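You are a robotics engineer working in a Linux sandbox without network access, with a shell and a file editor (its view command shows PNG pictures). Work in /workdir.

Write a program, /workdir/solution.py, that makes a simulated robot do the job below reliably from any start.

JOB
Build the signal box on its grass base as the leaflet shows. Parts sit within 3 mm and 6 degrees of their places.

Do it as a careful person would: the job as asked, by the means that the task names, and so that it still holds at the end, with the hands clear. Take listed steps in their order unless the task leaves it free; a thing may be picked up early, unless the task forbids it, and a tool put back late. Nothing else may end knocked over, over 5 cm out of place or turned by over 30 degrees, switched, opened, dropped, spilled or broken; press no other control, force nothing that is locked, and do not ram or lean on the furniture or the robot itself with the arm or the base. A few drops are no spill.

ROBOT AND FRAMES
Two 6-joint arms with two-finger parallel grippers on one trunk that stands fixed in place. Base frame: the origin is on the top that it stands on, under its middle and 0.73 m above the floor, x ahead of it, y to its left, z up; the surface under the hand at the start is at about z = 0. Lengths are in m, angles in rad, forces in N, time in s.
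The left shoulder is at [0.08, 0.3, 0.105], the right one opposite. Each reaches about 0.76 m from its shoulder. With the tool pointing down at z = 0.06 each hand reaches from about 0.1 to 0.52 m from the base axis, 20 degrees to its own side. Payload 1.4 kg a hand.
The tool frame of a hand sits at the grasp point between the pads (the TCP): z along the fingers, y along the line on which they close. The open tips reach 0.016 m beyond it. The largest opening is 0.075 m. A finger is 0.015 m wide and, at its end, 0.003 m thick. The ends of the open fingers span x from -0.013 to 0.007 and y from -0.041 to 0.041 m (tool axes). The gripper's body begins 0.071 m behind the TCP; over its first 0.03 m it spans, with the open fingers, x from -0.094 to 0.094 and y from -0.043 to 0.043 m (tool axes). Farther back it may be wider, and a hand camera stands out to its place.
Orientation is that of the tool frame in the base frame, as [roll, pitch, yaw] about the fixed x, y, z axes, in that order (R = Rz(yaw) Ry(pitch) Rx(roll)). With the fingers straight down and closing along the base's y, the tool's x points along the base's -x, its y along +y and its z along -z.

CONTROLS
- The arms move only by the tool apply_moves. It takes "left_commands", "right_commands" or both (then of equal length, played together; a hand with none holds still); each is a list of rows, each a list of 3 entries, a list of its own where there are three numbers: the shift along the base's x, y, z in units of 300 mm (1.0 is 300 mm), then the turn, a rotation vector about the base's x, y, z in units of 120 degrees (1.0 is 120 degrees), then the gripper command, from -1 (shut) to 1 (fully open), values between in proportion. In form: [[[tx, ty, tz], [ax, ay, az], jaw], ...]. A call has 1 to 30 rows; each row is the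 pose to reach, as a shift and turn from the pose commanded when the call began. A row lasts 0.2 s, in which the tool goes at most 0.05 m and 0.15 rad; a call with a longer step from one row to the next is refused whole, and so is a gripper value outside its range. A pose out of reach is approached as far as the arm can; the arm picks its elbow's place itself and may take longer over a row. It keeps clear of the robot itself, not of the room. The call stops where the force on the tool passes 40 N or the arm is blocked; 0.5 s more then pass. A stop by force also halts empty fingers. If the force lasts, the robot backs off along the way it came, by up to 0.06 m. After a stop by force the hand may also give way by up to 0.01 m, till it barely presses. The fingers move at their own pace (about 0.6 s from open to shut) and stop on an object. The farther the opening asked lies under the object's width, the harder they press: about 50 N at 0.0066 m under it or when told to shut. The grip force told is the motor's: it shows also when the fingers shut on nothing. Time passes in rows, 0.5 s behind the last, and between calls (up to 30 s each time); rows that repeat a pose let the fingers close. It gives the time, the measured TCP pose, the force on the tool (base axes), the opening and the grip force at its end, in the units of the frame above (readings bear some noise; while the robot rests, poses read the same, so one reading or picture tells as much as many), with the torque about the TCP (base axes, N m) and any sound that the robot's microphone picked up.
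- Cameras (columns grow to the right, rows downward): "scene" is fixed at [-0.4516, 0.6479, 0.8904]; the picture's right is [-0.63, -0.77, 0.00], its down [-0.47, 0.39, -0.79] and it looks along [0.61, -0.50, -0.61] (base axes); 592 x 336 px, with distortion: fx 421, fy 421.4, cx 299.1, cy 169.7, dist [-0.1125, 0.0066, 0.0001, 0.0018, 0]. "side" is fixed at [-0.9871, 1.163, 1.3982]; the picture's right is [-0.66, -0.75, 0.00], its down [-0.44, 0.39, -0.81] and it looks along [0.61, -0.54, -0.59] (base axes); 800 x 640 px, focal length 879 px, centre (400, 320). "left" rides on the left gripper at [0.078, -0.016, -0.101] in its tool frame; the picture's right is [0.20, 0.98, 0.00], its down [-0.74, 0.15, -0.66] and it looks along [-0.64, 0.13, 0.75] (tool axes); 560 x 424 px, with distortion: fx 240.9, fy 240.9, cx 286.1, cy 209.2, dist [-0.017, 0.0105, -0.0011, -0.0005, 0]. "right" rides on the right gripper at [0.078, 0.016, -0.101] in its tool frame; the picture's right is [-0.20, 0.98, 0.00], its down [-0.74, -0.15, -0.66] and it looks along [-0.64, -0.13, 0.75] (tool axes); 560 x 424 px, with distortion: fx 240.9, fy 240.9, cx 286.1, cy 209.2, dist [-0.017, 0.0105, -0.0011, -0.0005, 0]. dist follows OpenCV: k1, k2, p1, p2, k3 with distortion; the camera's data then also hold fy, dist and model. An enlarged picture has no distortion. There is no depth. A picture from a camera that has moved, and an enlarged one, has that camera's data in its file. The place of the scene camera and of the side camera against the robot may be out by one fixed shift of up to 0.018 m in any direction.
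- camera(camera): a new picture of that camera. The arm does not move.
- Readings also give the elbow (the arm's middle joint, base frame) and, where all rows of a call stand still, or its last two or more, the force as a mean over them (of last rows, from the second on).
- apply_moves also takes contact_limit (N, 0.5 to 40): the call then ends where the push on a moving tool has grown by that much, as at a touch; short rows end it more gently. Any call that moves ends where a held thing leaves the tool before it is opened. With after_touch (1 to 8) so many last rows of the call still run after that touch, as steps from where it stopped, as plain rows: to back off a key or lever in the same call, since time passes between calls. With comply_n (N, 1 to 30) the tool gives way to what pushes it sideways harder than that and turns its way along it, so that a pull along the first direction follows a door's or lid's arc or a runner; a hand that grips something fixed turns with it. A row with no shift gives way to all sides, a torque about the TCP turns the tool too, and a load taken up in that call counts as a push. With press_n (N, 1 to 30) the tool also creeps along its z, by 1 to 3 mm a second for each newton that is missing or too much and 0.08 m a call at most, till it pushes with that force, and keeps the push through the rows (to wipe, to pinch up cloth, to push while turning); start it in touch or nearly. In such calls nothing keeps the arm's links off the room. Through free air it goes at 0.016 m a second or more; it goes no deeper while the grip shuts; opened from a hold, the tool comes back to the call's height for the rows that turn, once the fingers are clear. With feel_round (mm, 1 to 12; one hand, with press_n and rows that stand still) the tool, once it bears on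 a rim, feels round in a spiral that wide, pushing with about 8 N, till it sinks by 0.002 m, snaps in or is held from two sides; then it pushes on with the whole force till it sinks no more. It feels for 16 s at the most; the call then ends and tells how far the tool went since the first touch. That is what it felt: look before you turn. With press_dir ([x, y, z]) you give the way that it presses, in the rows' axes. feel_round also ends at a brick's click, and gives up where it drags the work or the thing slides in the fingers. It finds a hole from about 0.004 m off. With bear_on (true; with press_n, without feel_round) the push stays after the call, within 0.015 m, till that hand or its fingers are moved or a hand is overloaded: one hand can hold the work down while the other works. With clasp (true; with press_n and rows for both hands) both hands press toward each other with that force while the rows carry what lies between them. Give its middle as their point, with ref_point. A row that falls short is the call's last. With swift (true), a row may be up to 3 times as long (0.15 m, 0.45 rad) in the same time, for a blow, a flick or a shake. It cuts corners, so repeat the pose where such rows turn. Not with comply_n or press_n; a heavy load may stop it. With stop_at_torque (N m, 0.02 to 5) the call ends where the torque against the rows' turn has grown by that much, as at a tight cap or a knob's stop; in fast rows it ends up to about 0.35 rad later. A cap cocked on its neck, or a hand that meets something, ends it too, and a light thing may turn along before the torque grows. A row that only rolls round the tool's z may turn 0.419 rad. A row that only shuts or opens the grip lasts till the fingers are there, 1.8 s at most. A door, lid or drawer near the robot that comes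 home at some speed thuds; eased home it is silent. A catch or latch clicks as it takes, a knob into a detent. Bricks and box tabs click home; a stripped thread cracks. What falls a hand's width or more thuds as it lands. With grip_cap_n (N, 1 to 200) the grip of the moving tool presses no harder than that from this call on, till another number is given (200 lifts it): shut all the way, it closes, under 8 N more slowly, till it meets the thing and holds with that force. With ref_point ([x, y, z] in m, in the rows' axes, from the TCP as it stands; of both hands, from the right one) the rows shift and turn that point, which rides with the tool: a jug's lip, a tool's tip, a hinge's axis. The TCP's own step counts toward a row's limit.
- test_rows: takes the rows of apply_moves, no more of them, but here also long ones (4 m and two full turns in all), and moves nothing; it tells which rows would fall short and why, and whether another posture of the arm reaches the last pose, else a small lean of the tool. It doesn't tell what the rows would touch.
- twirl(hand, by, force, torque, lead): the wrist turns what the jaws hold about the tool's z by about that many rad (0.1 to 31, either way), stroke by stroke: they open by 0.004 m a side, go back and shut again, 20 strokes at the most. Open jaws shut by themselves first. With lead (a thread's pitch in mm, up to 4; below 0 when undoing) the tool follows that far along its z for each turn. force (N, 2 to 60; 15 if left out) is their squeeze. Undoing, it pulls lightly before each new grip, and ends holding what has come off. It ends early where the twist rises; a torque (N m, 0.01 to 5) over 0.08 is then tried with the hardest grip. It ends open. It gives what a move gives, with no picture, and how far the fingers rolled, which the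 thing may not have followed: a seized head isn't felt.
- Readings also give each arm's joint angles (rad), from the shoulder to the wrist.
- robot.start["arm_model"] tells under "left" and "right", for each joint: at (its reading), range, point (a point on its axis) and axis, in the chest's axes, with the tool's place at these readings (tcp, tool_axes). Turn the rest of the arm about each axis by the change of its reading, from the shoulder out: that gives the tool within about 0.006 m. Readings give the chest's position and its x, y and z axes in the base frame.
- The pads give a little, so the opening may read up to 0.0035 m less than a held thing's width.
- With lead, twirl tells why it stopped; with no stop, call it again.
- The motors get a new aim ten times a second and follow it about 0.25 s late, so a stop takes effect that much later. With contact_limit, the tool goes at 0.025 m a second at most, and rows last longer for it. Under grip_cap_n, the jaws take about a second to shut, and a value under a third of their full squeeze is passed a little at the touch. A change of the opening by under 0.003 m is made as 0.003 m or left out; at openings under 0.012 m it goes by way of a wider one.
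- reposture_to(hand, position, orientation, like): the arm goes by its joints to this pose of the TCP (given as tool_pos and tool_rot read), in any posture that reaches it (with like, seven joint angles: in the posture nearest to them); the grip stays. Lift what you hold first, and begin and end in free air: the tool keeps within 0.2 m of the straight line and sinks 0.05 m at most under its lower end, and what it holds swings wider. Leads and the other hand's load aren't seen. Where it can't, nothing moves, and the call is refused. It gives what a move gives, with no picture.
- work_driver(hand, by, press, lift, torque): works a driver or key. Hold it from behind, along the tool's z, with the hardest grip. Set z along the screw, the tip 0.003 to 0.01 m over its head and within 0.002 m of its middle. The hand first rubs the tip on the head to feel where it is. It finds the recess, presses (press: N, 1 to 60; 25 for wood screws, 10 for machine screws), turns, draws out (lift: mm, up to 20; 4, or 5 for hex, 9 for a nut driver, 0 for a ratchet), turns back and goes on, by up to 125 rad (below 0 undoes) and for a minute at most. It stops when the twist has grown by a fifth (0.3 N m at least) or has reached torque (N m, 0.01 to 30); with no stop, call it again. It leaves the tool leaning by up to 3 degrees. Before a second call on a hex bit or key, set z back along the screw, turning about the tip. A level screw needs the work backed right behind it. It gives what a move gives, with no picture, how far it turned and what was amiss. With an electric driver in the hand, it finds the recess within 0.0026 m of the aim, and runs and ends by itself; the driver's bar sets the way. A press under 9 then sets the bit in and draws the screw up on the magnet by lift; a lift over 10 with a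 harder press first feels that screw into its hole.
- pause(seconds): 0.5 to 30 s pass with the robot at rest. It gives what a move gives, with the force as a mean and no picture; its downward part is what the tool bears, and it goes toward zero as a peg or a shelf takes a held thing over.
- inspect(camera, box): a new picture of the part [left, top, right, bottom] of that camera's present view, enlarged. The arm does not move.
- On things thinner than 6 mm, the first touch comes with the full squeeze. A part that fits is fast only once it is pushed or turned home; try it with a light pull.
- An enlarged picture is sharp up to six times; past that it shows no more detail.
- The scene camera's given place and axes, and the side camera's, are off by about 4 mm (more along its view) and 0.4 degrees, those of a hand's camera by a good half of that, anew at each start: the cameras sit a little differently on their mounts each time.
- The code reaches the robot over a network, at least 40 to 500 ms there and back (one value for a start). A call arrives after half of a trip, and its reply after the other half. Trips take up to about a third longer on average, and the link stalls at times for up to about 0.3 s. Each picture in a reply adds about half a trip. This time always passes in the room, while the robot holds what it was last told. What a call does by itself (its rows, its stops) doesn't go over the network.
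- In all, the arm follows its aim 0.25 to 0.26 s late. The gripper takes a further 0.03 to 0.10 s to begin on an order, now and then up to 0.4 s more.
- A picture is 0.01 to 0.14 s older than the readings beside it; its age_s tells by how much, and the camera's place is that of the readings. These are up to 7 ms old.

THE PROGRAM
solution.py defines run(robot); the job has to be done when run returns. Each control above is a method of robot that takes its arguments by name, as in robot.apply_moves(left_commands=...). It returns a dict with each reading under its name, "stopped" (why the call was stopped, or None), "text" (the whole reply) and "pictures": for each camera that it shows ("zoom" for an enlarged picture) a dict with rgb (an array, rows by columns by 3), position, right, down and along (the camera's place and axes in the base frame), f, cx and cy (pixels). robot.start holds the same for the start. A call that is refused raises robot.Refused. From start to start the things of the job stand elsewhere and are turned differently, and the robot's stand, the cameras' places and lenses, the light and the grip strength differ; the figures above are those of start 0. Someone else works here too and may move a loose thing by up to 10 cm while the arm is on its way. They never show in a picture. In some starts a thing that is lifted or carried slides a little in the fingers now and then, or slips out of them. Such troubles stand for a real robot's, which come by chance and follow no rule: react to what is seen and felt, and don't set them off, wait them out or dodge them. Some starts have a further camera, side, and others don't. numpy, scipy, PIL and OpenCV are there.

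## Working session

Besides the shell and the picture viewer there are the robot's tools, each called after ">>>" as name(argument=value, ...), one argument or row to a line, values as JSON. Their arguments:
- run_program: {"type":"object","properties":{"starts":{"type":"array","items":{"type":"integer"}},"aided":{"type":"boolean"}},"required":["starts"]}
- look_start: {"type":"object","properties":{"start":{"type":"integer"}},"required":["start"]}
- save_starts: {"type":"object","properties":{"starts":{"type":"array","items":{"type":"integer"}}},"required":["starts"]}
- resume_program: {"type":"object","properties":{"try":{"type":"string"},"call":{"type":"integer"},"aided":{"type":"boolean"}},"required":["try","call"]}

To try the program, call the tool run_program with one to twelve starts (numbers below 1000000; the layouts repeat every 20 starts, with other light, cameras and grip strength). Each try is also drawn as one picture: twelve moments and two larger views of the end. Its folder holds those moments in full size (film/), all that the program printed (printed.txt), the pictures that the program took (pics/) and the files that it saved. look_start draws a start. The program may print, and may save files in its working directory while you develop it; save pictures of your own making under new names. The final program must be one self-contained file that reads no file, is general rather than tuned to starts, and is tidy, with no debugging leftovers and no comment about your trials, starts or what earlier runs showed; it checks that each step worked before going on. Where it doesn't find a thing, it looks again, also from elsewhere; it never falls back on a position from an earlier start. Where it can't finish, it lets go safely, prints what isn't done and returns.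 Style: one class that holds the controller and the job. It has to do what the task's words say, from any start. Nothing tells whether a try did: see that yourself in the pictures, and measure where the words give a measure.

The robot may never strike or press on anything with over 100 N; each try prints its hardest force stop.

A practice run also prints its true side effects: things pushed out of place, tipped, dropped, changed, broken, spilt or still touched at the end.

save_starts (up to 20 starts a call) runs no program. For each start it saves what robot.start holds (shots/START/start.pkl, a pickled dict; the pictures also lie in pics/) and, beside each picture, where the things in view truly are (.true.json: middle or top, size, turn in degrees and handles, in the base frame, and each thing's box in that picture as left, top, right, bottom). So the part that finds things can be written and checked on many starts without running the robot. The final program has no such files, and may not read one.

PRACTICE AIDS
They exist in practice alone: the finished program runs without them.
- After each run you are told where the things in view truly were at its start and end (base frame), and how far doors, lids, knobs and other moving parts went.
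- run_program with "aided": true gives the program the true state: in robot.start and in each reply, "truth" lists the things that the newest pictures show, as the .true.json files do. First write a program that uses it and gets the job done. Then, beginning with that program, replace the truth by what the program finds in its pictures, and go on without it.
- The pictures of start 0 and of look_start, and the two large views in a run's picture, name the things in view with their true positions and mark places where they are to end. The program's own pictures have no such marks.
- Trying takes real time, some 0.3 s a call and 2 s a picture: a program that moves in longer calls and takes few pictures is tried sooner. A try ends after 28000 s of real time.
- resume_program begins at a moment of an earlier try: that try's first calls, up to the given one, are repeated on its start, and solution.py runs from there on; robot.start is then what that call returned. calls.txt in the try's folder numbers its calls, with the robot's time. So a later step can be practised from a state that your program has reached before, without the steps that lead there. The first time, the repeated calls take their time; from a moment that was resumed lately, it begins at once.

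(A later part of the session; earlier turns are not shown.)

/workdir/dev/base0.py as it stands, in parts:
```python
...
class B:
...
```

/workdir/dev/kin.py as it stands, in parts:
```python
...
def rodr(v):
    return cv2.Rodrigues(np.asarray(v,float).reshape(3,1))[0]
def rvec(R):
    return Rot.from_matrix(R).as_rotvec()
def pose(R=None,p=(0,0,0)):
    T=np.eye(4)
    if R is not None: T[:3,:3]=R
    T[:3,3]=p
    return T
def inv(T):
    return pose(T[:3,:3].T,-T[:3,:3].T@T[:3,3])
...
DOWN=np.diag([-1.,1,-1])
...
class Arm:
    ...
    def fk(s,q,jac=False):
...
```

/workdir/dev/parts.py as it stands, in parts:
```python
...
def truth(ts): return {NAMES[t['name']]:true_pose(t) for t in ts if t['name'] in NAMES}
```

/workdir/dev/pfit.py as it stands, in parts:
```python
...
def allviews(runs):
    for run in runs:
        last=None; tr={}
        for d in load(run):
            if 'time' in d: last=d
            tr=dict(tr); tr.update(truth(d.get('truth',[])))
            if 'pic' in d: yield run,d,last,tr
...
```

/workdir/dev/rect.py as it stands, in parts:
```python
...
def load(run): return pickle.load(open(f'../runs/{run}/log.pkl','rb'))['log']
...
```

View /workdir/pics/a.png

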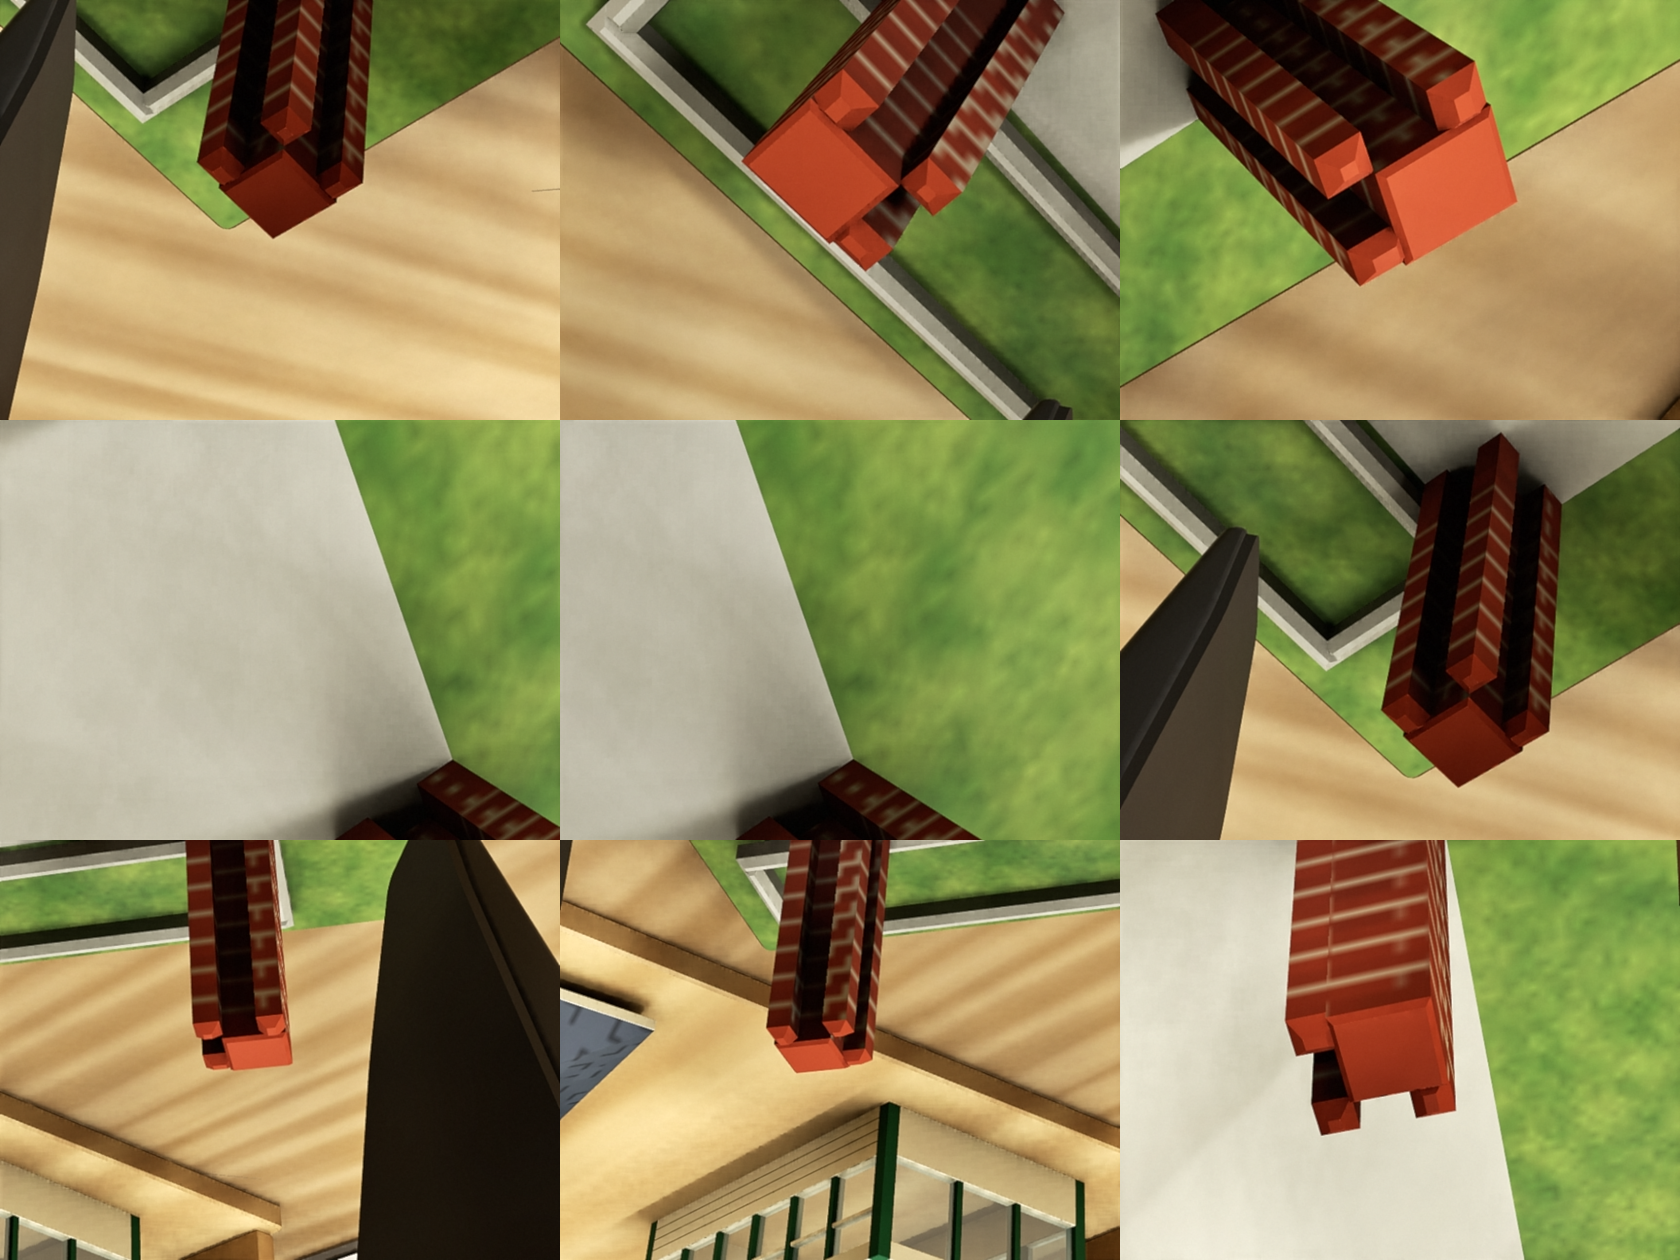

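```bash
cd /workdir/dev; cat > cal1.py <<'E'
from pfit import *
from scipy.optimize import least_squares
np.set_printoptions(precision=2,suppress=True,linewidth=200)
cf=pickle.load(open('cf1.pkl','rb'))+pickle.load(open('cf2.pkl','rb'))
def tw(d): return pose(rodr(d[3:]),d[:3])
for run in sorted({o['run'] for o in cf}):
    st=pickle.load(open(f'../runs/{run}/log.pkl','rb'))['start']
    for h in('left','right'):
        a=Arm(st,h); D=[o for o in cf if o['run']==run and o['cam']==h and o['q']>0.25]
        if len(D)<8: continue
        def res(x,mode):
            r=[]
            for o in D:
                F,Jm,P=a.fk(o['j'],True); dq=x[:6].copy()
                if mode>=1:
                    com=(F@[-.044,0,-.12,1])[:3]; tau=np.array([np.cross(com-P[i],[0,0,-1])@Jm[3:,i] for i in range(6)]); dq[1:5]+=x[12:16]*tau[1:5]
                T=a.fk(o['j']+dq)@inv(F)@o['T']@tw(x[6:12])
                if mode>=2: T=tw(x[16:22])@T
                E=inv(T)@o['C']; 
                r.append(np.r_[((E@[0,0,.2,1])[:3]-[0,0,.2])*1000,np.degrees(rvec(E[:3,:3]))*3])
            return np.r_[np.ravel(r),x[:6]/.04,x[6:9]/.002,x[9:12]/.005,x[12:16]/.1,x[16:19]/.003,x[19:]/.01]
        for mode in(0,1,2):
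            s=least_squares(res,np.zeros(22),args=(mode,),loss='soft_l1'); r=s.fun[:-22].reshape(-1,6)
            print(run[4:],h[0],mode,'rms mm',np.sqrt((r[:,:3]**2).mean(0)),'deg',np.sqrt((r[:,3:]**2).mean(0))/3,'dq',np.degrees(s.x[:6]),'mount',s.x[6:9]*1000,np.degrees(s.x[9:12]), s.x[12:16] if mode==1 else '')
E
python cal1.py
```

```text
start100 l 0 rms mm [1.46 2.89 1.3 ] deg [0.26 0.26 0.21] dq [-0.75 -0.72  1.7  -1.91 -2.27  0.98] mount [ 1.39 -0.18 -6.  ] [-0.42  0.08 -0.01] 
start100 l 1 rms mm [1.5  2.05 0.72] deg [0.25 0.21 0.19] dq [-0.64 -2.14  0.29 -2.   -2.16  1.1 ] mount [ 1.63  0.01 -5.81] [-0.3   0.01 -0.08] [ 0.08  0.1   0.08 -0.03]
start100 l 2 rms mm [0.52 0.56 1.  ] deg [0.2  0.16 0.11] dq [-0.19 -0.33 -0.06 -1.6  -2.45  1.26] mount [ 1.11 -1.2  -2.02] [-0.04 -0.02 -0.09] 
start100 r 0 rms mm [1.99 2.99 1.24] deg [0.35 0.35 0.37] dq [ 0.3   0.63 -0.86  1.28  0.92  1.54] mount [-0.65  0.3  -0.64] [ 0.39 -0.21 -0.09] 
start100 r 1 rms mm [1.97 2.79 1.01] deg [0.45 0.38 0.35] dq [ 0.47  1.44 -2.93  1.43  1.05  1.72] mount [-0.96  0.26 -0.6 ] [ 0.21 -0.16 -0.05] [-0.04  0.12  0.02 -0.08]
start100 r 2 rms mm [0.77 0.92 0.71] deg [0.27 0.24 0.11] dq [-0.51  0.23  0.1   0.89  1.15  1.51] mount [-1.24  1.41 -2.24] [-0.04 -0.11 -0.  ] 
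start105 l 0 rms mm [4.2  2.68 1.56] deg [0.24 0.24 0.24] dq [-0.35  1.12 -2.96  4.7   0.94 -0.86] mount [ 2.77 -7.36 13.97] [-0.01 -0.05 -0.13] 
start105 l 1 rms mm [3.84 2.19 1.41] deg [0.35 0.19 0.24] dq [-0.4   1.79 -4.15  4.42  0.79 -0.87] mount [ 2.59 -7.05 13.17] [ 0.06  0.05 -0.03] [-0.04  0.07  0.07 -0.23]
start105 l 2 rms mm [0.57 0.51 0.29] deg [0.17 0.15 0.17] dq [-0.94 -0.26  0.34  2.7   0.91 -0.32] mount [ 1.45 -0.51  2.85] [-0.01  0.04 -0.03] 
start105 r 0 rms mm [3.   3.36 3.81] deg [0.38 0.75 0.23] dq [-1.21 -0.78  2.67 -3.78 -1.13  1.35] mount [ 2.24  6.96 -8.77] [0.02 0.36 0.15] 
start105 r 1 rms mm [2.74 3.08 3.15] deg [0.36 0.76 0.34] dq [-0.88 -1.9   3.77 -3.72 -1.07  1.66] mount [ 1.86  6.81 -7.84] [-0.06  0.28  0.13] [ 0.08 -0.08  0.07  0.03]
start105 r 2 rms mm [0.96 1.14 2.37] deg [0.53 0.77 0.26] dq [ 0.43 -0.37  1.26 -2.71 -1.53  2.1 ] mount [-0.16  0.29 -0.09] [-0.04  0.03  0.07] 
start106 l 0 rms mm [2.7  2.47 2.22] deg [0.18 0.26 0.33] dq [ 0.38 -1.53  2.29 -2.7   0.64 -0.73] mount [-2.87  5.5  -2.81] [-0.13 -0.01  0.1 ] 
start106 l 1 rms mm [2.7  1.88 2.14] deg [0.25 0.26 0.36] dq [ 0.24 -2.7   2.41 -2.65  0.52 -0.85] mount [-3.13  5.48 -2.3 ] [-0.09  0.03  0.15] [ 0.08 -0.01  0.03  0.07]
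start106 l 2 rms mm [0.73 0.51 0.39] deg [0.17 0.22 0.28] dq [ 0.71 -0.15 -0.13 -1.97  0.56 -0.95] mount [-2.25  1.06  2.21] [-0.02  0.    0.11] 
start106 r 0 rms mm [2.63 1.35 1.75] deg [0.49 0.24 0.2 ] dq [ 0.09  0.68 -0.36  0.53  0.4  -2.24] mount [-0.87  3.05 -2.19] [0.03 0.06 0.07] 
start106 r 1 rms mm [2.57 1.22 1.73] deg [0.52 0.23 0.21] dq [ 0.08  0.22 -0.43  0.51  0.39 -2.23] mount [-0.71  2.68 -1.27] [0.1  0.07 0.07] [ 0.02 -0.    0.1  -0.01]
start106 r 2 rms mm [1.28 0.85 0.98] deg [0.47 0.26 0.2 ] dq [-0.57 -0.25  0.78 -0.28 -0.17 -2.37] mount [-0.84  2.74 -1.58] [-0.03  0.08  0.09] 
start111 l 0 rms mm [1.56 1.71 1.21] deg [0.25 0.3  0.36] dq [ 1.16  0.66 -0.75  1.01  2.54 -0.44] mount [ 0.4  -1.79  0.58] [ 0.01  0.   -0.  ] 
start111 l 1 rms mm [1.54 1.67 1.17] deg [0.26 0.29 0.36] dq [ 1.16  0.47 -0.55  0.99  2.55 -0.44] mount [ 0.34 -1.93  0.79] [ 0.01 -0.   -0.  ] [ 0.01 -0.01  0.06 -0.02]
start111 l 2 rms mm [0.78 0.5  0.59] deg [0.14 0.14 0.2 ] dq [ 0.17 -0.12  0.95  0.81  2.51 -0.69] mount [ 0.43 -1.05 -0.4 ] [-0.03  0.03  0.02] 
start111 r 0 rms mm [2.83 2.15 1.57] deg [0.39 0.38 0.21] dq [-0.06  0.28 -0.29  0.65  0.37 -1.14] mount [-0.68 -2.72  1.39] [ 0.   -0.03 -0.01] 
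start111 r 1 rms mm [2.78 1.95 1.56] deg [0.39 0.39 0.2 ] dq [-0.18  0.38 -1.41  0.66  0.36 -1.23] mount [-0.23 -2.77  1.49] [-0.02  0.01 -0.  ] [-0.01  0.07 -0.   -0.08]
start111 r 2 rms mm [0.81 0.56 1.36] deg [0.33 0.36 0.14] dq [-0.51 -0.48  0.67 -0.31  0.36 -0.97] mount [ 1.   -1.18 -0.18] [-0.06  0.07 -0.02] 
start113 l 0 rms mm [1.51 0.93 0.9 ] deg [0.18 0.19 0.33] dq [-0.68 -0.58  1.07 -1.1  -1.28  0.2 ] mount [ 1.71  1.69 -3.33] [ 0.03  0.08 -0.02] 
start113 l 1 rms mm [1.44 0.68 0.8 ] deg [0.17 0.2  0.32] dq [-0.7  -1.28  0.78 -1.08 -1.34  0.18] mount [ 1.38  1.53 -2.79] [0.02 0.15 0.04] [0.04 0.02 0.06 0.04]
start113 l 2 rms mm [0.49 0.24 0.58] deg [0.15 0.18 0.17] dq [-0.13 -0.17 -0.37 -0.58 -1.2   0.42] mount [ 1.51 -0.75 -1.66] [0.02 0.2  0.07] 
start113 r 0 rms mm [3.58 3.92 2.65] deg [0.45 0.42 0.31] dq [ 0.68 -1.02  2.48 -4.05 -0.83  1.84] mount [ 0.84  2.68 -8.75] [-0.48 -0.16 -0.16] 
start113 r 1 rms mm [2.62 3.16 2.03] deg [0.48 0.39 0.38] dq [ 0.67 -3.31  3.82 -3.6  -0.9   1.84] mount [ 0.47  2.7  -5.86] [-0.26 -0.18 -0.15] [ 0.1  -0.07  0.06 -0.02]
start113 r 2 rms mm [0.91 1.13 1.46] deg [0.35 0.23 0.2 ] dq [ 0.75 -0.41  0.38 -3.88 -1.89  1.47] mount [-0.48 -0.01 -1.59] [-0.1  -0.08 -0.02] 
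```

```bash
cd /workdir/dev; sed -i 's/for mode in(0,1,2)/for mode in(2,)/; s/s.x\[12:16\] if mode==1 else ..)/s.x[12:16],"base",s.x[16:19]*1000,np.degrees(s.x[19:]))/; s#x\[16:19\]/.003#x[16:19]/.01#; s#x\[19:\]/.01#x[19:]/.002#' cal1.py; python cal1.py | cut -c1-14,55-
```

```text
start100 l 2 r12] dq [-0.59 -0.57 -0.48 -1.39 -2.41  1.23] mount [ 1.02 -1.25 -2.16] [-0.12 -0.   -0.07] [ 0.04  0.05  0.06 -0.04] base [-4.31  3.15 -2.06] [ 0.3  -0.33  0.  ]
start100 r 2 r18] dq [ 0.2  -0.04 -0.1   1.02  1.12  1.47] mount [-1.15  1.66 -2.4 ] [ 0.01 -0.12 -0.01] [0.02 0.05 0.06 0.01] base [ 8.18  1.   -0.88] [-0.04 -0.71  0.  ]
start105 l 2 r18] dq [ 0.18 -0.37  0.34  2.82  0.92 -0.33] mount [ 1.45 -0.28  2.49] [-0.04  0.04 -0.04] [ 0.02 -0.01  0.08 -0.05] base [13.36 -1.91 -2.23] [-0.05 -0.11 -0.01]
start105 r 2 r26] dq [-0.42 -0.45  1.18 -2.61 -1.47  2.07] mount [-0.06  0.22 -0.05] [-0.03  0.04  0.07] [ 0.03 -0.04  0.03 -0.03] base [-8.21 -2.32 -0.55] [-0.49  0.04 -0.01]
start106 l 2 r27] dq [ 0.18 -0.36 -0.09 -2.06  0.52 -0.95] mount [-2.28  0.94  2.25] [-0.05  0.02  0.13] [0.02 0.01 0.05 0.01] base [-8.34 -1.06  1.37] [-0.05 -0.15  0.  ]
start106 r 2 r2 ] dq [-0.15 -0.6   1.17 -0.41  0.05 -2.34] mount [-0.73  2.61 -1.53] [-0.01  0.09  0.08] [0.03 0.01 0.07 0.04] base [3.42 1.43 2.71] [-0.38 -0.2   0.  ]
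start111 l 2 r24] dq [ 0.86 -0.4   0.83  0.94  2.53 -0.7 ] mount [ 0.42 -0.86 -0.59] [-0.02  0.02  0.01] [ 0.04 -0.04  0.09 -0.  ] base [ 5.65 -2.12 -1.94] [ 0.02 -0.51 -0.01]
start111 r 2 r16] dq [ 0.02 -0.56  0.85 -0.38  0.34 -1.  ] mount [ 1.13 -1.21 -0.25] [-0.06  0.04 -0.05] [0.02 0.04 0.04 0.02] base [6.04 0.38 2.39] [ 0.03 -0.23  0.  ]
start113 l 2 r23] dq [-0.37 -0.32 -0.57 -0.52 -1.27  0.44] mount [ 1.51 -0.44 -1.87] [0.06 0.21 0.08] [0.02 0.03 0.04 0.01] base [-2.9   0.79 -1.4 ] [-0.03 -0.22  0.  ]
start113 r 2 r19] dq [-0.16 -0.77  0.47 -3.74 -1.68  1.37] mount [-0.27  0.08 -1.58] [-0.12 -0.11 -0.05] [ 0.03  0.04  0.02 -0.02] base [-9.81 -4.82 -1.12] [-0.62 -0.38 -0.01]
```

```bash
cd /workdir/dev; cat > t7.py <<'E'
import pickle,numpy as np
np.set_printoptions(precision=4,suppress=True,linewidth=200)
for s in(0,1):
    st=pickle.load(open(f'../shots/{s}/start.pkl','rb'))
    if s==0: print([k for k in st])
    for h in('left','right')[:2-s]:
        m=st['arm_model'][h]
        for k in m: print(h,k,np.array(m[k]).tolist() if k!='note' else m[k])
    print(st['chest position'])
E
python t7.py; grep -h "signal box base" ../lst.txt | awk '{print $4,$5,$10}' | tr '\n' ';'; grep -h "wall board" ../lst.txt | awk '{print $5,$6,$11}' | tr '\n' ';'
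```

```text
['stopped', 'text', 'time', 'left_tool_pos', 'left_tool_rot', 'left_ft_force', 'left_torque', 'left_opening', 'left_gripper_force', 'left_joint angles', 'left_elbow', 'right_tool_pos', 'right_tool_rot', 'right_ft_force', 'right_torque', 'right_opening', 'right_gripper_force', 'right_joint angles', 'right_elbow', 'chest position', 'chest axes', 'pictures', 'arm_model']
left at [0.00419, 0.43354, 0.0, 1.27392, 1.42663, 1.56155, 0.01257]
left range [[-2.58309, 3.01942], [-1.53589, 2.05949], [0.0, 0.0], [0.03491, 3.05433], [-1.53589, 1.53589], [0.03491, 3.10669], [-2.05949, 2.05949]]
left point [[0.06, 0.3, -0.0409], [0.08, 0.2999, 0.0], [0.08, 0.2999, 0.0], [0.1909, 0.2994, 0.2396], [0.4418, 0.2984, 0.2657], [0.4818, 0.2982, 0.192], [0.4426, 0.2981, 0.1564]]
left axis [[0.0, 0.0, -1.0], [0.0042, 1.0, 0.0], [0.0, 0.0, 0.0], [0.0042, 1.0, 0.0], [0.0042, 1.0, 0.0], [1.0, -0.0042, 0.0076], [-0.0076, 0.0093, 0.9999]]
left slides [False, False, False, False, False, False, False]
left tcp [0.3996, 0.2965, 0.0251]
left tool_axes [[-0.9999, -0.0083, -0.0075], [-0.0083, 0.9999, -0.0094], [0.0076, -0.0093, -0.9999]]
right at [0.00384, 0.43319, 0.0, 1.272, 1.42908, 1.56416, 0.01117]
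right range [[-2.58309, 3.01942], [-1.53589, 2.05949], [0.0, 0.0], [0.03491, 3.05433], [-1.53589, 1.53589], [0.03491, 3.10669], [-2.05949, 2.05949]]
right point [[0.06, -0.3, -0.0409], [0.08, -0.2999, 0.0], [0.08, -0.2999, 0.0], [0.1908, -0.2995, 0.2396], [0.4417, -0.2985, 0.2662], [0.4817, -0.2984, 0.1925], [0.4425, -0.2983, 0.157]]
right axis [[0.0, 0.0, 1.0], [-0.0038, 1.0, 0.0], [0.0, 0.0, 0.0], [-0.0038, 1.0, 0.0], [-0.0038, 1.0, 0.0], [-1.0, -0.0038, -0.0072], [0.0072, 0.0066, -1.0]]
right slides [False, False, False, False, False, False, False]
right tcp [0.3994, -0.2971, 0.0256]
right tool_axes [[-1.0, 0.0073, -0.0071], [0.0073, 1.0, 0.0066], [0.0072, 0.0066, -1.0]]
[-0.0, 0.0001, 0.1052]
left at [-0.94859, 0.04206, 0.0, 1.75126, 1.3563, 1.57935, -0.93777]
left range [[-2.58309, 3.01942], [-1.53589, 2.05949], [0.0, 0.0], [0.03491, 3.05433], [-1.53589, 1.53589], [0.03491, 3.10669], [-2.05949, 2.05949]]
left point [[0.06, 0.3, -0.0409], [0.0717, 0.3162, 0.0], [0.0717, 0.3162, 0.0], [0.0781, 0.3253, 0.2638], [0.2252, 0.5302, 0.2683], [0.2478, 0.5618, 0.1939], [0.2244, 0.5297, 0.159]]
left axis [[0.0, 0.0, -1.0], [-0.8126, 0.5829, 0.0], [0.0, 0.0, 0.0], [-0.8126, 0.5829, 0.0], [-0.8126, 0.5829, 0.0], [0.5829, 0.8125, -0.0079], [0.0116, 0.0015, 0.9999]]
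left slides [False, False, False, False, False, False, False]
left tcp [0.1789, 0.529, 0.0285]
left tool_axes [[-0.9999, -0.0106, 0.0116], [-0.0107, 0.9999, -0.0013], [-0.0116, -0.0015, -0.9999]]
[0.0, -0.0001, 0.1051]
[0.298, -0.044, -161.0;[0.282, 0.075, -5.0;[0.341, -0.046, -158.0;[0.258, -0.019, 1.0;[0.287, -0.056, 10.0;[0.332, -0.047, 156.0;[0.248, 0.103, -72.0;[0.267, -0.133, -111.0;[0.244, -0.049, -35.0;[0.315, 0.061, -170.0;[0.282, -0.028, -161.0;[0.36, 0.032, 161.0;[0.24, -0.044, -134.0;[0.354, 0.165, -90.0;[0.267, -0.052, -131.0;[0.372, 0.066, 81.0;[0.356, -0.037, 9.0;[0.369, 0.175, 178.0;[0.239, 0.122, -180.0;[0.316, 0.104, -180.0;[0.334, 0.235, -90.0;[0.284, 0.385, -90.0;[0.334, 0.235, -90.0;[0.334, 0.235, -90.0;[0.334, 0.235, -90.0;[0.334, 0.235, -90.0;[0.337, 0.39, -92.0;[0.334, 0.135, -90.0;[0.334, 0.235, -90.0;[0.332, 0.341, -88.0;[0.334, 0.235, -90.0;[0.334, 0.335, -90.0;[0.33, 0.237, -95.0;[0.333, 0.44, -86.0;[0.333, 0.249, -89.0;[0.334, 0.335, -90.0;[0.329, 0.242, -93.0;[0.332, 0.441, -93.0;[0.334, 0.435, -90.0;[0.334, 0.385, -90.0;
```

```bash
cd /workdir/dev; cat > feas.py <<'E'
from pfit import *
import glob
def ik(T,sy):
    x,z,p=T[...,:3,0],T[...,:3,2],T[...,:3,3]
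    W=p-.1663*z-.044*x-[.06,sy*.3,.1052]; az=np.arctan2(W[...,1],W[...,0]); c,s=np.cos(az),np.sin(az)
    zr=z[...,0]*c+z[...,1]*s; zn=z[...,1]*c-z[...,0]*s; pit=np.arctan2(zr,z[...,2])%(2*np.pi); q5=np.arcsin(np.clip(zn,-1,1))
    r=np.hypot(W[...,0],W[...,1])-.02-.074*np.sin(pit); h=W[...,2]-.074*np.cos(pit); L1,L2=.264,.2522
    cc=(r*r+h*h-L1*L1-L2*L2)/(2*L1*L2); e=np.arccos(np.clip(cc,-1,1)); q2=np.arctan2(r,h)-np.arctan2(L2*np.sin(e),L1+L2*np.cos(e)); q3=e+.2402; q4=pit-q2-q3
    x0=np.stack([np.cos(pit)*c,np.cos(pit)*s,-np.sin(pit)],-1); q6=np.arctan2((np.cross(x0,x)*z).sum(-1),(x0*x).sum(-1))
    return np.minimum.reduce([1.536-abs(q4),1.536-abs(q5),2.059-abs(q6),3.05-q3,2.06-q2,q2+1.53,(0.98-cc)*5])
def Z(a): return rodr([0,0,np.radians(a)])
def P(x,y,z,a=0): return pose(Z(a),np.array([x,y,z])/1000)
PL=dict(butt=P(-80.5,-20.5,16),stairs=P(77.7,-5.4,16),short=P(57,0,16,90),long=P(0,33,16),door=P(-57,0,16,90),window=P(0,-33,16),floor=P(0,0,66),stove=P(38,15,77),levers=P(-10,-16.5,77),cabin=P(0,0,74),roof=P(0,0,114),chimney=P(34,0,140))
GR=dict(butt=[(0,0,26,a) for a in range(0,360,15)],stove=[(0,0,24,a) for a in range(0,360,15)],chimney=[(0,0,32,a) for a in range(0,360,90)],stairs=[(9,26,80,a) for a in(90,270)],floor=[(0,15,33,a) for a in(0,90,180,270)],roof=[(0,0,44,a) for a in(0,90,180,270)],levers=[(0,0,18,a) for a in(0,180)],cabin=[(0,b*36,46,a) for b in(1,-1) for a in(0,180)]+[(b*60,0,46,a) for b in(1,-1) for a in(90,270)])
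for w in('short','long','door','window'): GR[w]=[(0,0,50,a) for a in(0,180)]
SY=dict(butt=range(0,360,15),stove=range(0,360,15),chimney=(0,90,180,270),levers=(0,180),short=(0,180),long=(0,180),door=(0,180),window=(0,180))
UP=dict(short=60,long=60,door=60,window=60,cabin=42,stairs=15,butt=15)
def up(T,h): T=T.copy(); T[...,2,3]+=h/1000; return T
def best(n,A,B,mx=45):
    out=[]
    tl=np.arange(-mx,mx+1,5); Gs=np.array([P(x,y,z-16,a)@pose(DOWN@rodr([0,np.radians(t),0])) for x,y,z,a in GR[n] for t in tl]); tt=np.tile(abs(tl),len(GR[n]))
    for sy in(1,-1):
        ok=np.minimum(ik(A@Gs,sy),ik(up(A@Gs,25),sy))>.04; o2=np.zeros_like(ok)
        for a in SY.get(n,(0,)):
            T=B@PL[n]@P(0,0,0,a)@Gs; o2|=np.minimum(ik(T,sy),ik(up(T,UP.get(n,15)),sy))>.04
        out.append(tt[ok&o2].min() if (ok&o2).any() else (-1 if o2.any() else -2))
    return out
def layout(s):
    tr={}
    for f in glob.glob(f'../shots/{s}/pics/*.true.json'):
        j=json.load(open(f)); tr.update(truth(j if isinstance(j,list) else j['things']))
    return tr
def show(o): return ''.join('%3s'%('r' if x==-1 else '.' if x==-2 else x) for x in o)
if __name__=='__main__':
  print('   '+''.join('%7s'%n for n in PL))
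  for s in range(20):
    tr=layout(s); B=tr['base']
    if len(sys.argv)>1: B=B.copy(); B[0,3]=float(sys.argv[1]); B[1,3]=np.clip(0,B[1,3]-.03,B[1,3]+.03)
    print('%2d '%s+'|'.join(show(best(n,pose(None,tr[n][:3,3]) if tr[n][2,2]<.9 else tr[n],B)) if n in tr else '   ?  ' for n in PL),B[:2,3].round(2))
E
python feas.py; python feas.py 0.22
```

```text
      butt stairs  short   long   door window  floor  stove levers  cabin   roofchimney
 0   r  0|  r  0|  5 40|  5  r| 10  r|  0  r|  0 40|  0  r|  0 20|  r  0| 40  0|  r  5 [ 0.3  -0.04]
 1   0  0|  r 20|  0  r|  0  r|  0  r|  0  r|  0  r|   ?  |  0 45|  5  5|  0 25|  r 20 [0.28 0.08]
 2   r  0|  r  0| 10 40| 15  r| 15  r|  0  r|  0 40|   ?  |  0 20|  r  0|  r  5|  r  5 [ 0.34 -0.05]
 3   r  0|  r  0|  5 40|  0  r|  0  r|  0  r|  0  r|  0  0|  0 20|  r  0|  r  5| 40 10 [ 0.26 -0.02]
 4   r  0|  r  0| 10 40|  0  r|  5  r|  5  r|  0  r|   ?  |  0 20|  r  0|  r  5| 45  5 [ 0.29 -0.06]
 5   r  0|  r  r|  0 40| 10  r| 30  r|  5  r| 10 40|  0  0|  5 20|  r  0|  r  5|  r 10 [ 0.33 -0.05]
 6  15  0|  r  0|  0  r|  0  r|  0  r|  0  r|  0  r|  0 45|  0  r| 15 10|  0 20|  r 20 [0.25 0.1 ]
 7   r  0|  r  5| 30 15| 25  r| 10 25| 10 40| 20 10| 15  0| 10  0|  r  0|  r  0|  r  5 [ 0.27 -0.13]
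 8   r  0|  r  0|  0 40|  0  r|  0  r|  5  r|  0 40|  0  0|  0 20|  r  0| 40  0|  r  5 [ 0.24 -0.05]
 9   r  5|  r  r|  0  r|  0  r|  0  r|  0  r|  0  r|  0 30|  0 40| 30 10|  r 20|  r 20 [0.32 0.06]
10  20  0|  r  r|  0 40|  0  r|  5  r|  0  r|  0 40|  0  0|  0 20|  r  0|  r  5| 30  5 [ 0.28 -0.03]
11   0  0|  r  r|  0  r|  5  r|  5  r|  0  r|  0  r|  0 10|  0 40| 25  5| 30 20|  r 20 [0.36 0.03]
12   r  0|  r  0|  5 20|  0  r|  0 45|  0  r|  0 45|  0  0|  0 15|  r  0| 40  0|  r  5 [ 0.24 -0.04]
13   0 40|  r 20|  0  r|  0  r|  0  .|  0  r|  0  r|  0  r|  0  r|  r  r|  0 40|  r 30 [0.35 0.16]
14   r  0|  r  0|  5 45|  0  r|  5  r|  0  r|  0 45|  0  0|  0 20|  r  0| 40  0|  r  5 [ 0.27 -0.05]
15   5  0|  r  r|  0  r|  0  r|  5  r|  0  r|  0  r|  0 30|  0 40|  r 20| 15 20|  r 30 [0.37 0.07]
16   r  0|  r 20| 15 45|  5  r|  5  r|  5  r|  5  r|  0  0|  0 20|  r  0|  r  5|  r 15 [ 0.36 -0.04]
17  40 40|  r  r|  0  r|  0  r|  0  r|  0  .|  0  r|  0  r|  0  r|  5  r| 10  r|  r 40 [0.37 0.18]
18   0  0|  r  r|  0  r|  0  r|  0  r|  0  r|  0  r|  0  r|  0  r| 15 10|  r 20|  r 20 [0.24 0.12]
19   0 20|  r  r|  0  r|  0  r|  0  r|  0  r|  0  r|  0 30|  0  r| 20 15|  5 20| 35 20 [0.32 0.1 ]
      butt stairs  short   long   door window  floor  stove levers  cabin   roofchimney
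 0   r  0|  r  r|  0 40|  0  r|  0  r|  0  r|  0 40|  0  r|  0 20|  r  0| 40  5|  r  5 [ 0.22 -0.01]
 1   0  0|  r  5|  0  r|  0  r|  0  r|  0  r|  0  r|   ?  |  0 45|  0  0|  0 15|  r 10 [0.22 0.04]
 2   r  0|  r  r|  0 40|  0  r|  0  r|  0  r|  0 40|   ?  |  0 20|  r  0|  r  5|  r  5 [ 0.22 -0.02]
 3   r  0|  r  0|  0 40|  0  r|  0  r|  0  r|  0  r|  0  0|  0 20|  r  0|  r  0| 40  5 [0.22 0.  ]
 4   r  0|  r  0|  0 40|  0  r|  0  r|  0  r|  0  r|   ?  |  0 20|  r  0|  r  5| 45 10 [ 0.22 -0.03]
 5   r  0|  r  r|  0 40|  0  r|  0  r|  0  r|  0 40|  0  0|  0 20|  r  0|  r  0|  r  5 [ 0.22 -0.02]
 6  15  0|  r  0|  0  r|  0  r|  0  r|  0  r|  0  r|  0 45|  0  r| 15  5|  0 15|  r 15 [0.22 0.07]
 7   r  0|  r  5| 20 15| 15  r|  0 25|  5 40| 10 10|  5  0|  0  0|  r  0|  r  0|  r  5 [ 0.22 -0.1 ]
 8   r  0|  r  0|  0 40|  0  r|  0  r|  0  r|  0 40|  0  0|  0 20|  r  0| 40  0|  r  5 [ 0.22 -0.02]
 9   r  0|  r  r|  0  r|  0  r|  0  r|  0  r|  0  r|  0 30|  0 40| 30  0|  r 10|  r  5 [0.22 0.03]
10  20  0|  r  r|  0 40|  0  r|  0  r|  0  r|  0 40|  0  0|  0 20|  r  0|  r  5| 30  5 [0.22 0.  ]
11   0  0|  r  r|  0  r|  0  r|  0  r|  0  r|  0  r|  0 10|  0 40| 25  0| 30  0|  r 10 [0.22 0.  ]
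12   r  0|  r  0|  0 20|  0  r|  0 45|  0  r|  0 45|  0  0|  0 15|  r  0| 40  0|  r  5 [ 0.22 -0.01]
13   0 10|  r  0|  0  r|  0  r|  0  r|  0  r|  0  r|  0  r|  0  r|  r  r|  0 25|  r 20 [0.22 0.14]
14   r  0|  r  0|  0 45|  0  r|  0  r|  0  r|  0 45|  0  0|  0 20|  r  0| 40  0|  r  5 [ 0.22 -0.02]
15   5  0|  r  0|  0  r|  0  r|  0  r|  0  r|  0  r|  0 30|  0 40|  r  0| 20  5|  r 15 [0.22 0.04]
16   r  0|  r  0|  0 45|  0  r|  0  r|  0  r|  0  r|  0  0|  0 20|  r  0|  r  5|  r 10 [ 0.22 -0.01]
17  40  5|  r  r|  0  r|  0  r|  0  r|  0  r|  0  r|  0  r|  0  r|  0  r| 10  r|  r 20 [0.22 0.14]
18   0  0|  r  r|  0  r|  0  r|  0  r|  0  r|  0  r|  0  r|  0  r| 15  0|  r 15|  r 15 [0.22 0.09]
19   0  0|  r  r|  0  r|  0  r|  0  r|  0  r|  0  r|  0 30|  0  r| 20  0|  0 10| 35 15 [0.22 0.07]
```

```bash
cd /workdir/dev; cat > t6.py <<'E'
from pfit import *
A=[(d['name'][6:],d['pic']['rgb']) for run,d,last,tr in allviews(['009_start8']) if d.get('name','').startswith('close')]
g=lambda n,k:[a for m,a in A if m==n][k]
sel=[g('cabin floor',k) for k in(0,1,3,17)]+[g('door wall',k) for k in(0,2)]+[g('lever frame',k) for k in(1,2)]+[g('slate roof',k) for k in(0,3,7,8)]+[g('brick staircase',k) for k in(0,1,2)]+[g('signal box base',13)]
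sel=[cv2.resize(i,(440,330),interpolation=cv2.INTER_AREA) for i in sel]
cv2.imwrite('../pics/a.png',np.vstack([np.hstack(sel[i:i+4]) for i in range(0,len(sel),4)])[...,::-1])
E
python t6.py
```

```text
(no output)
```

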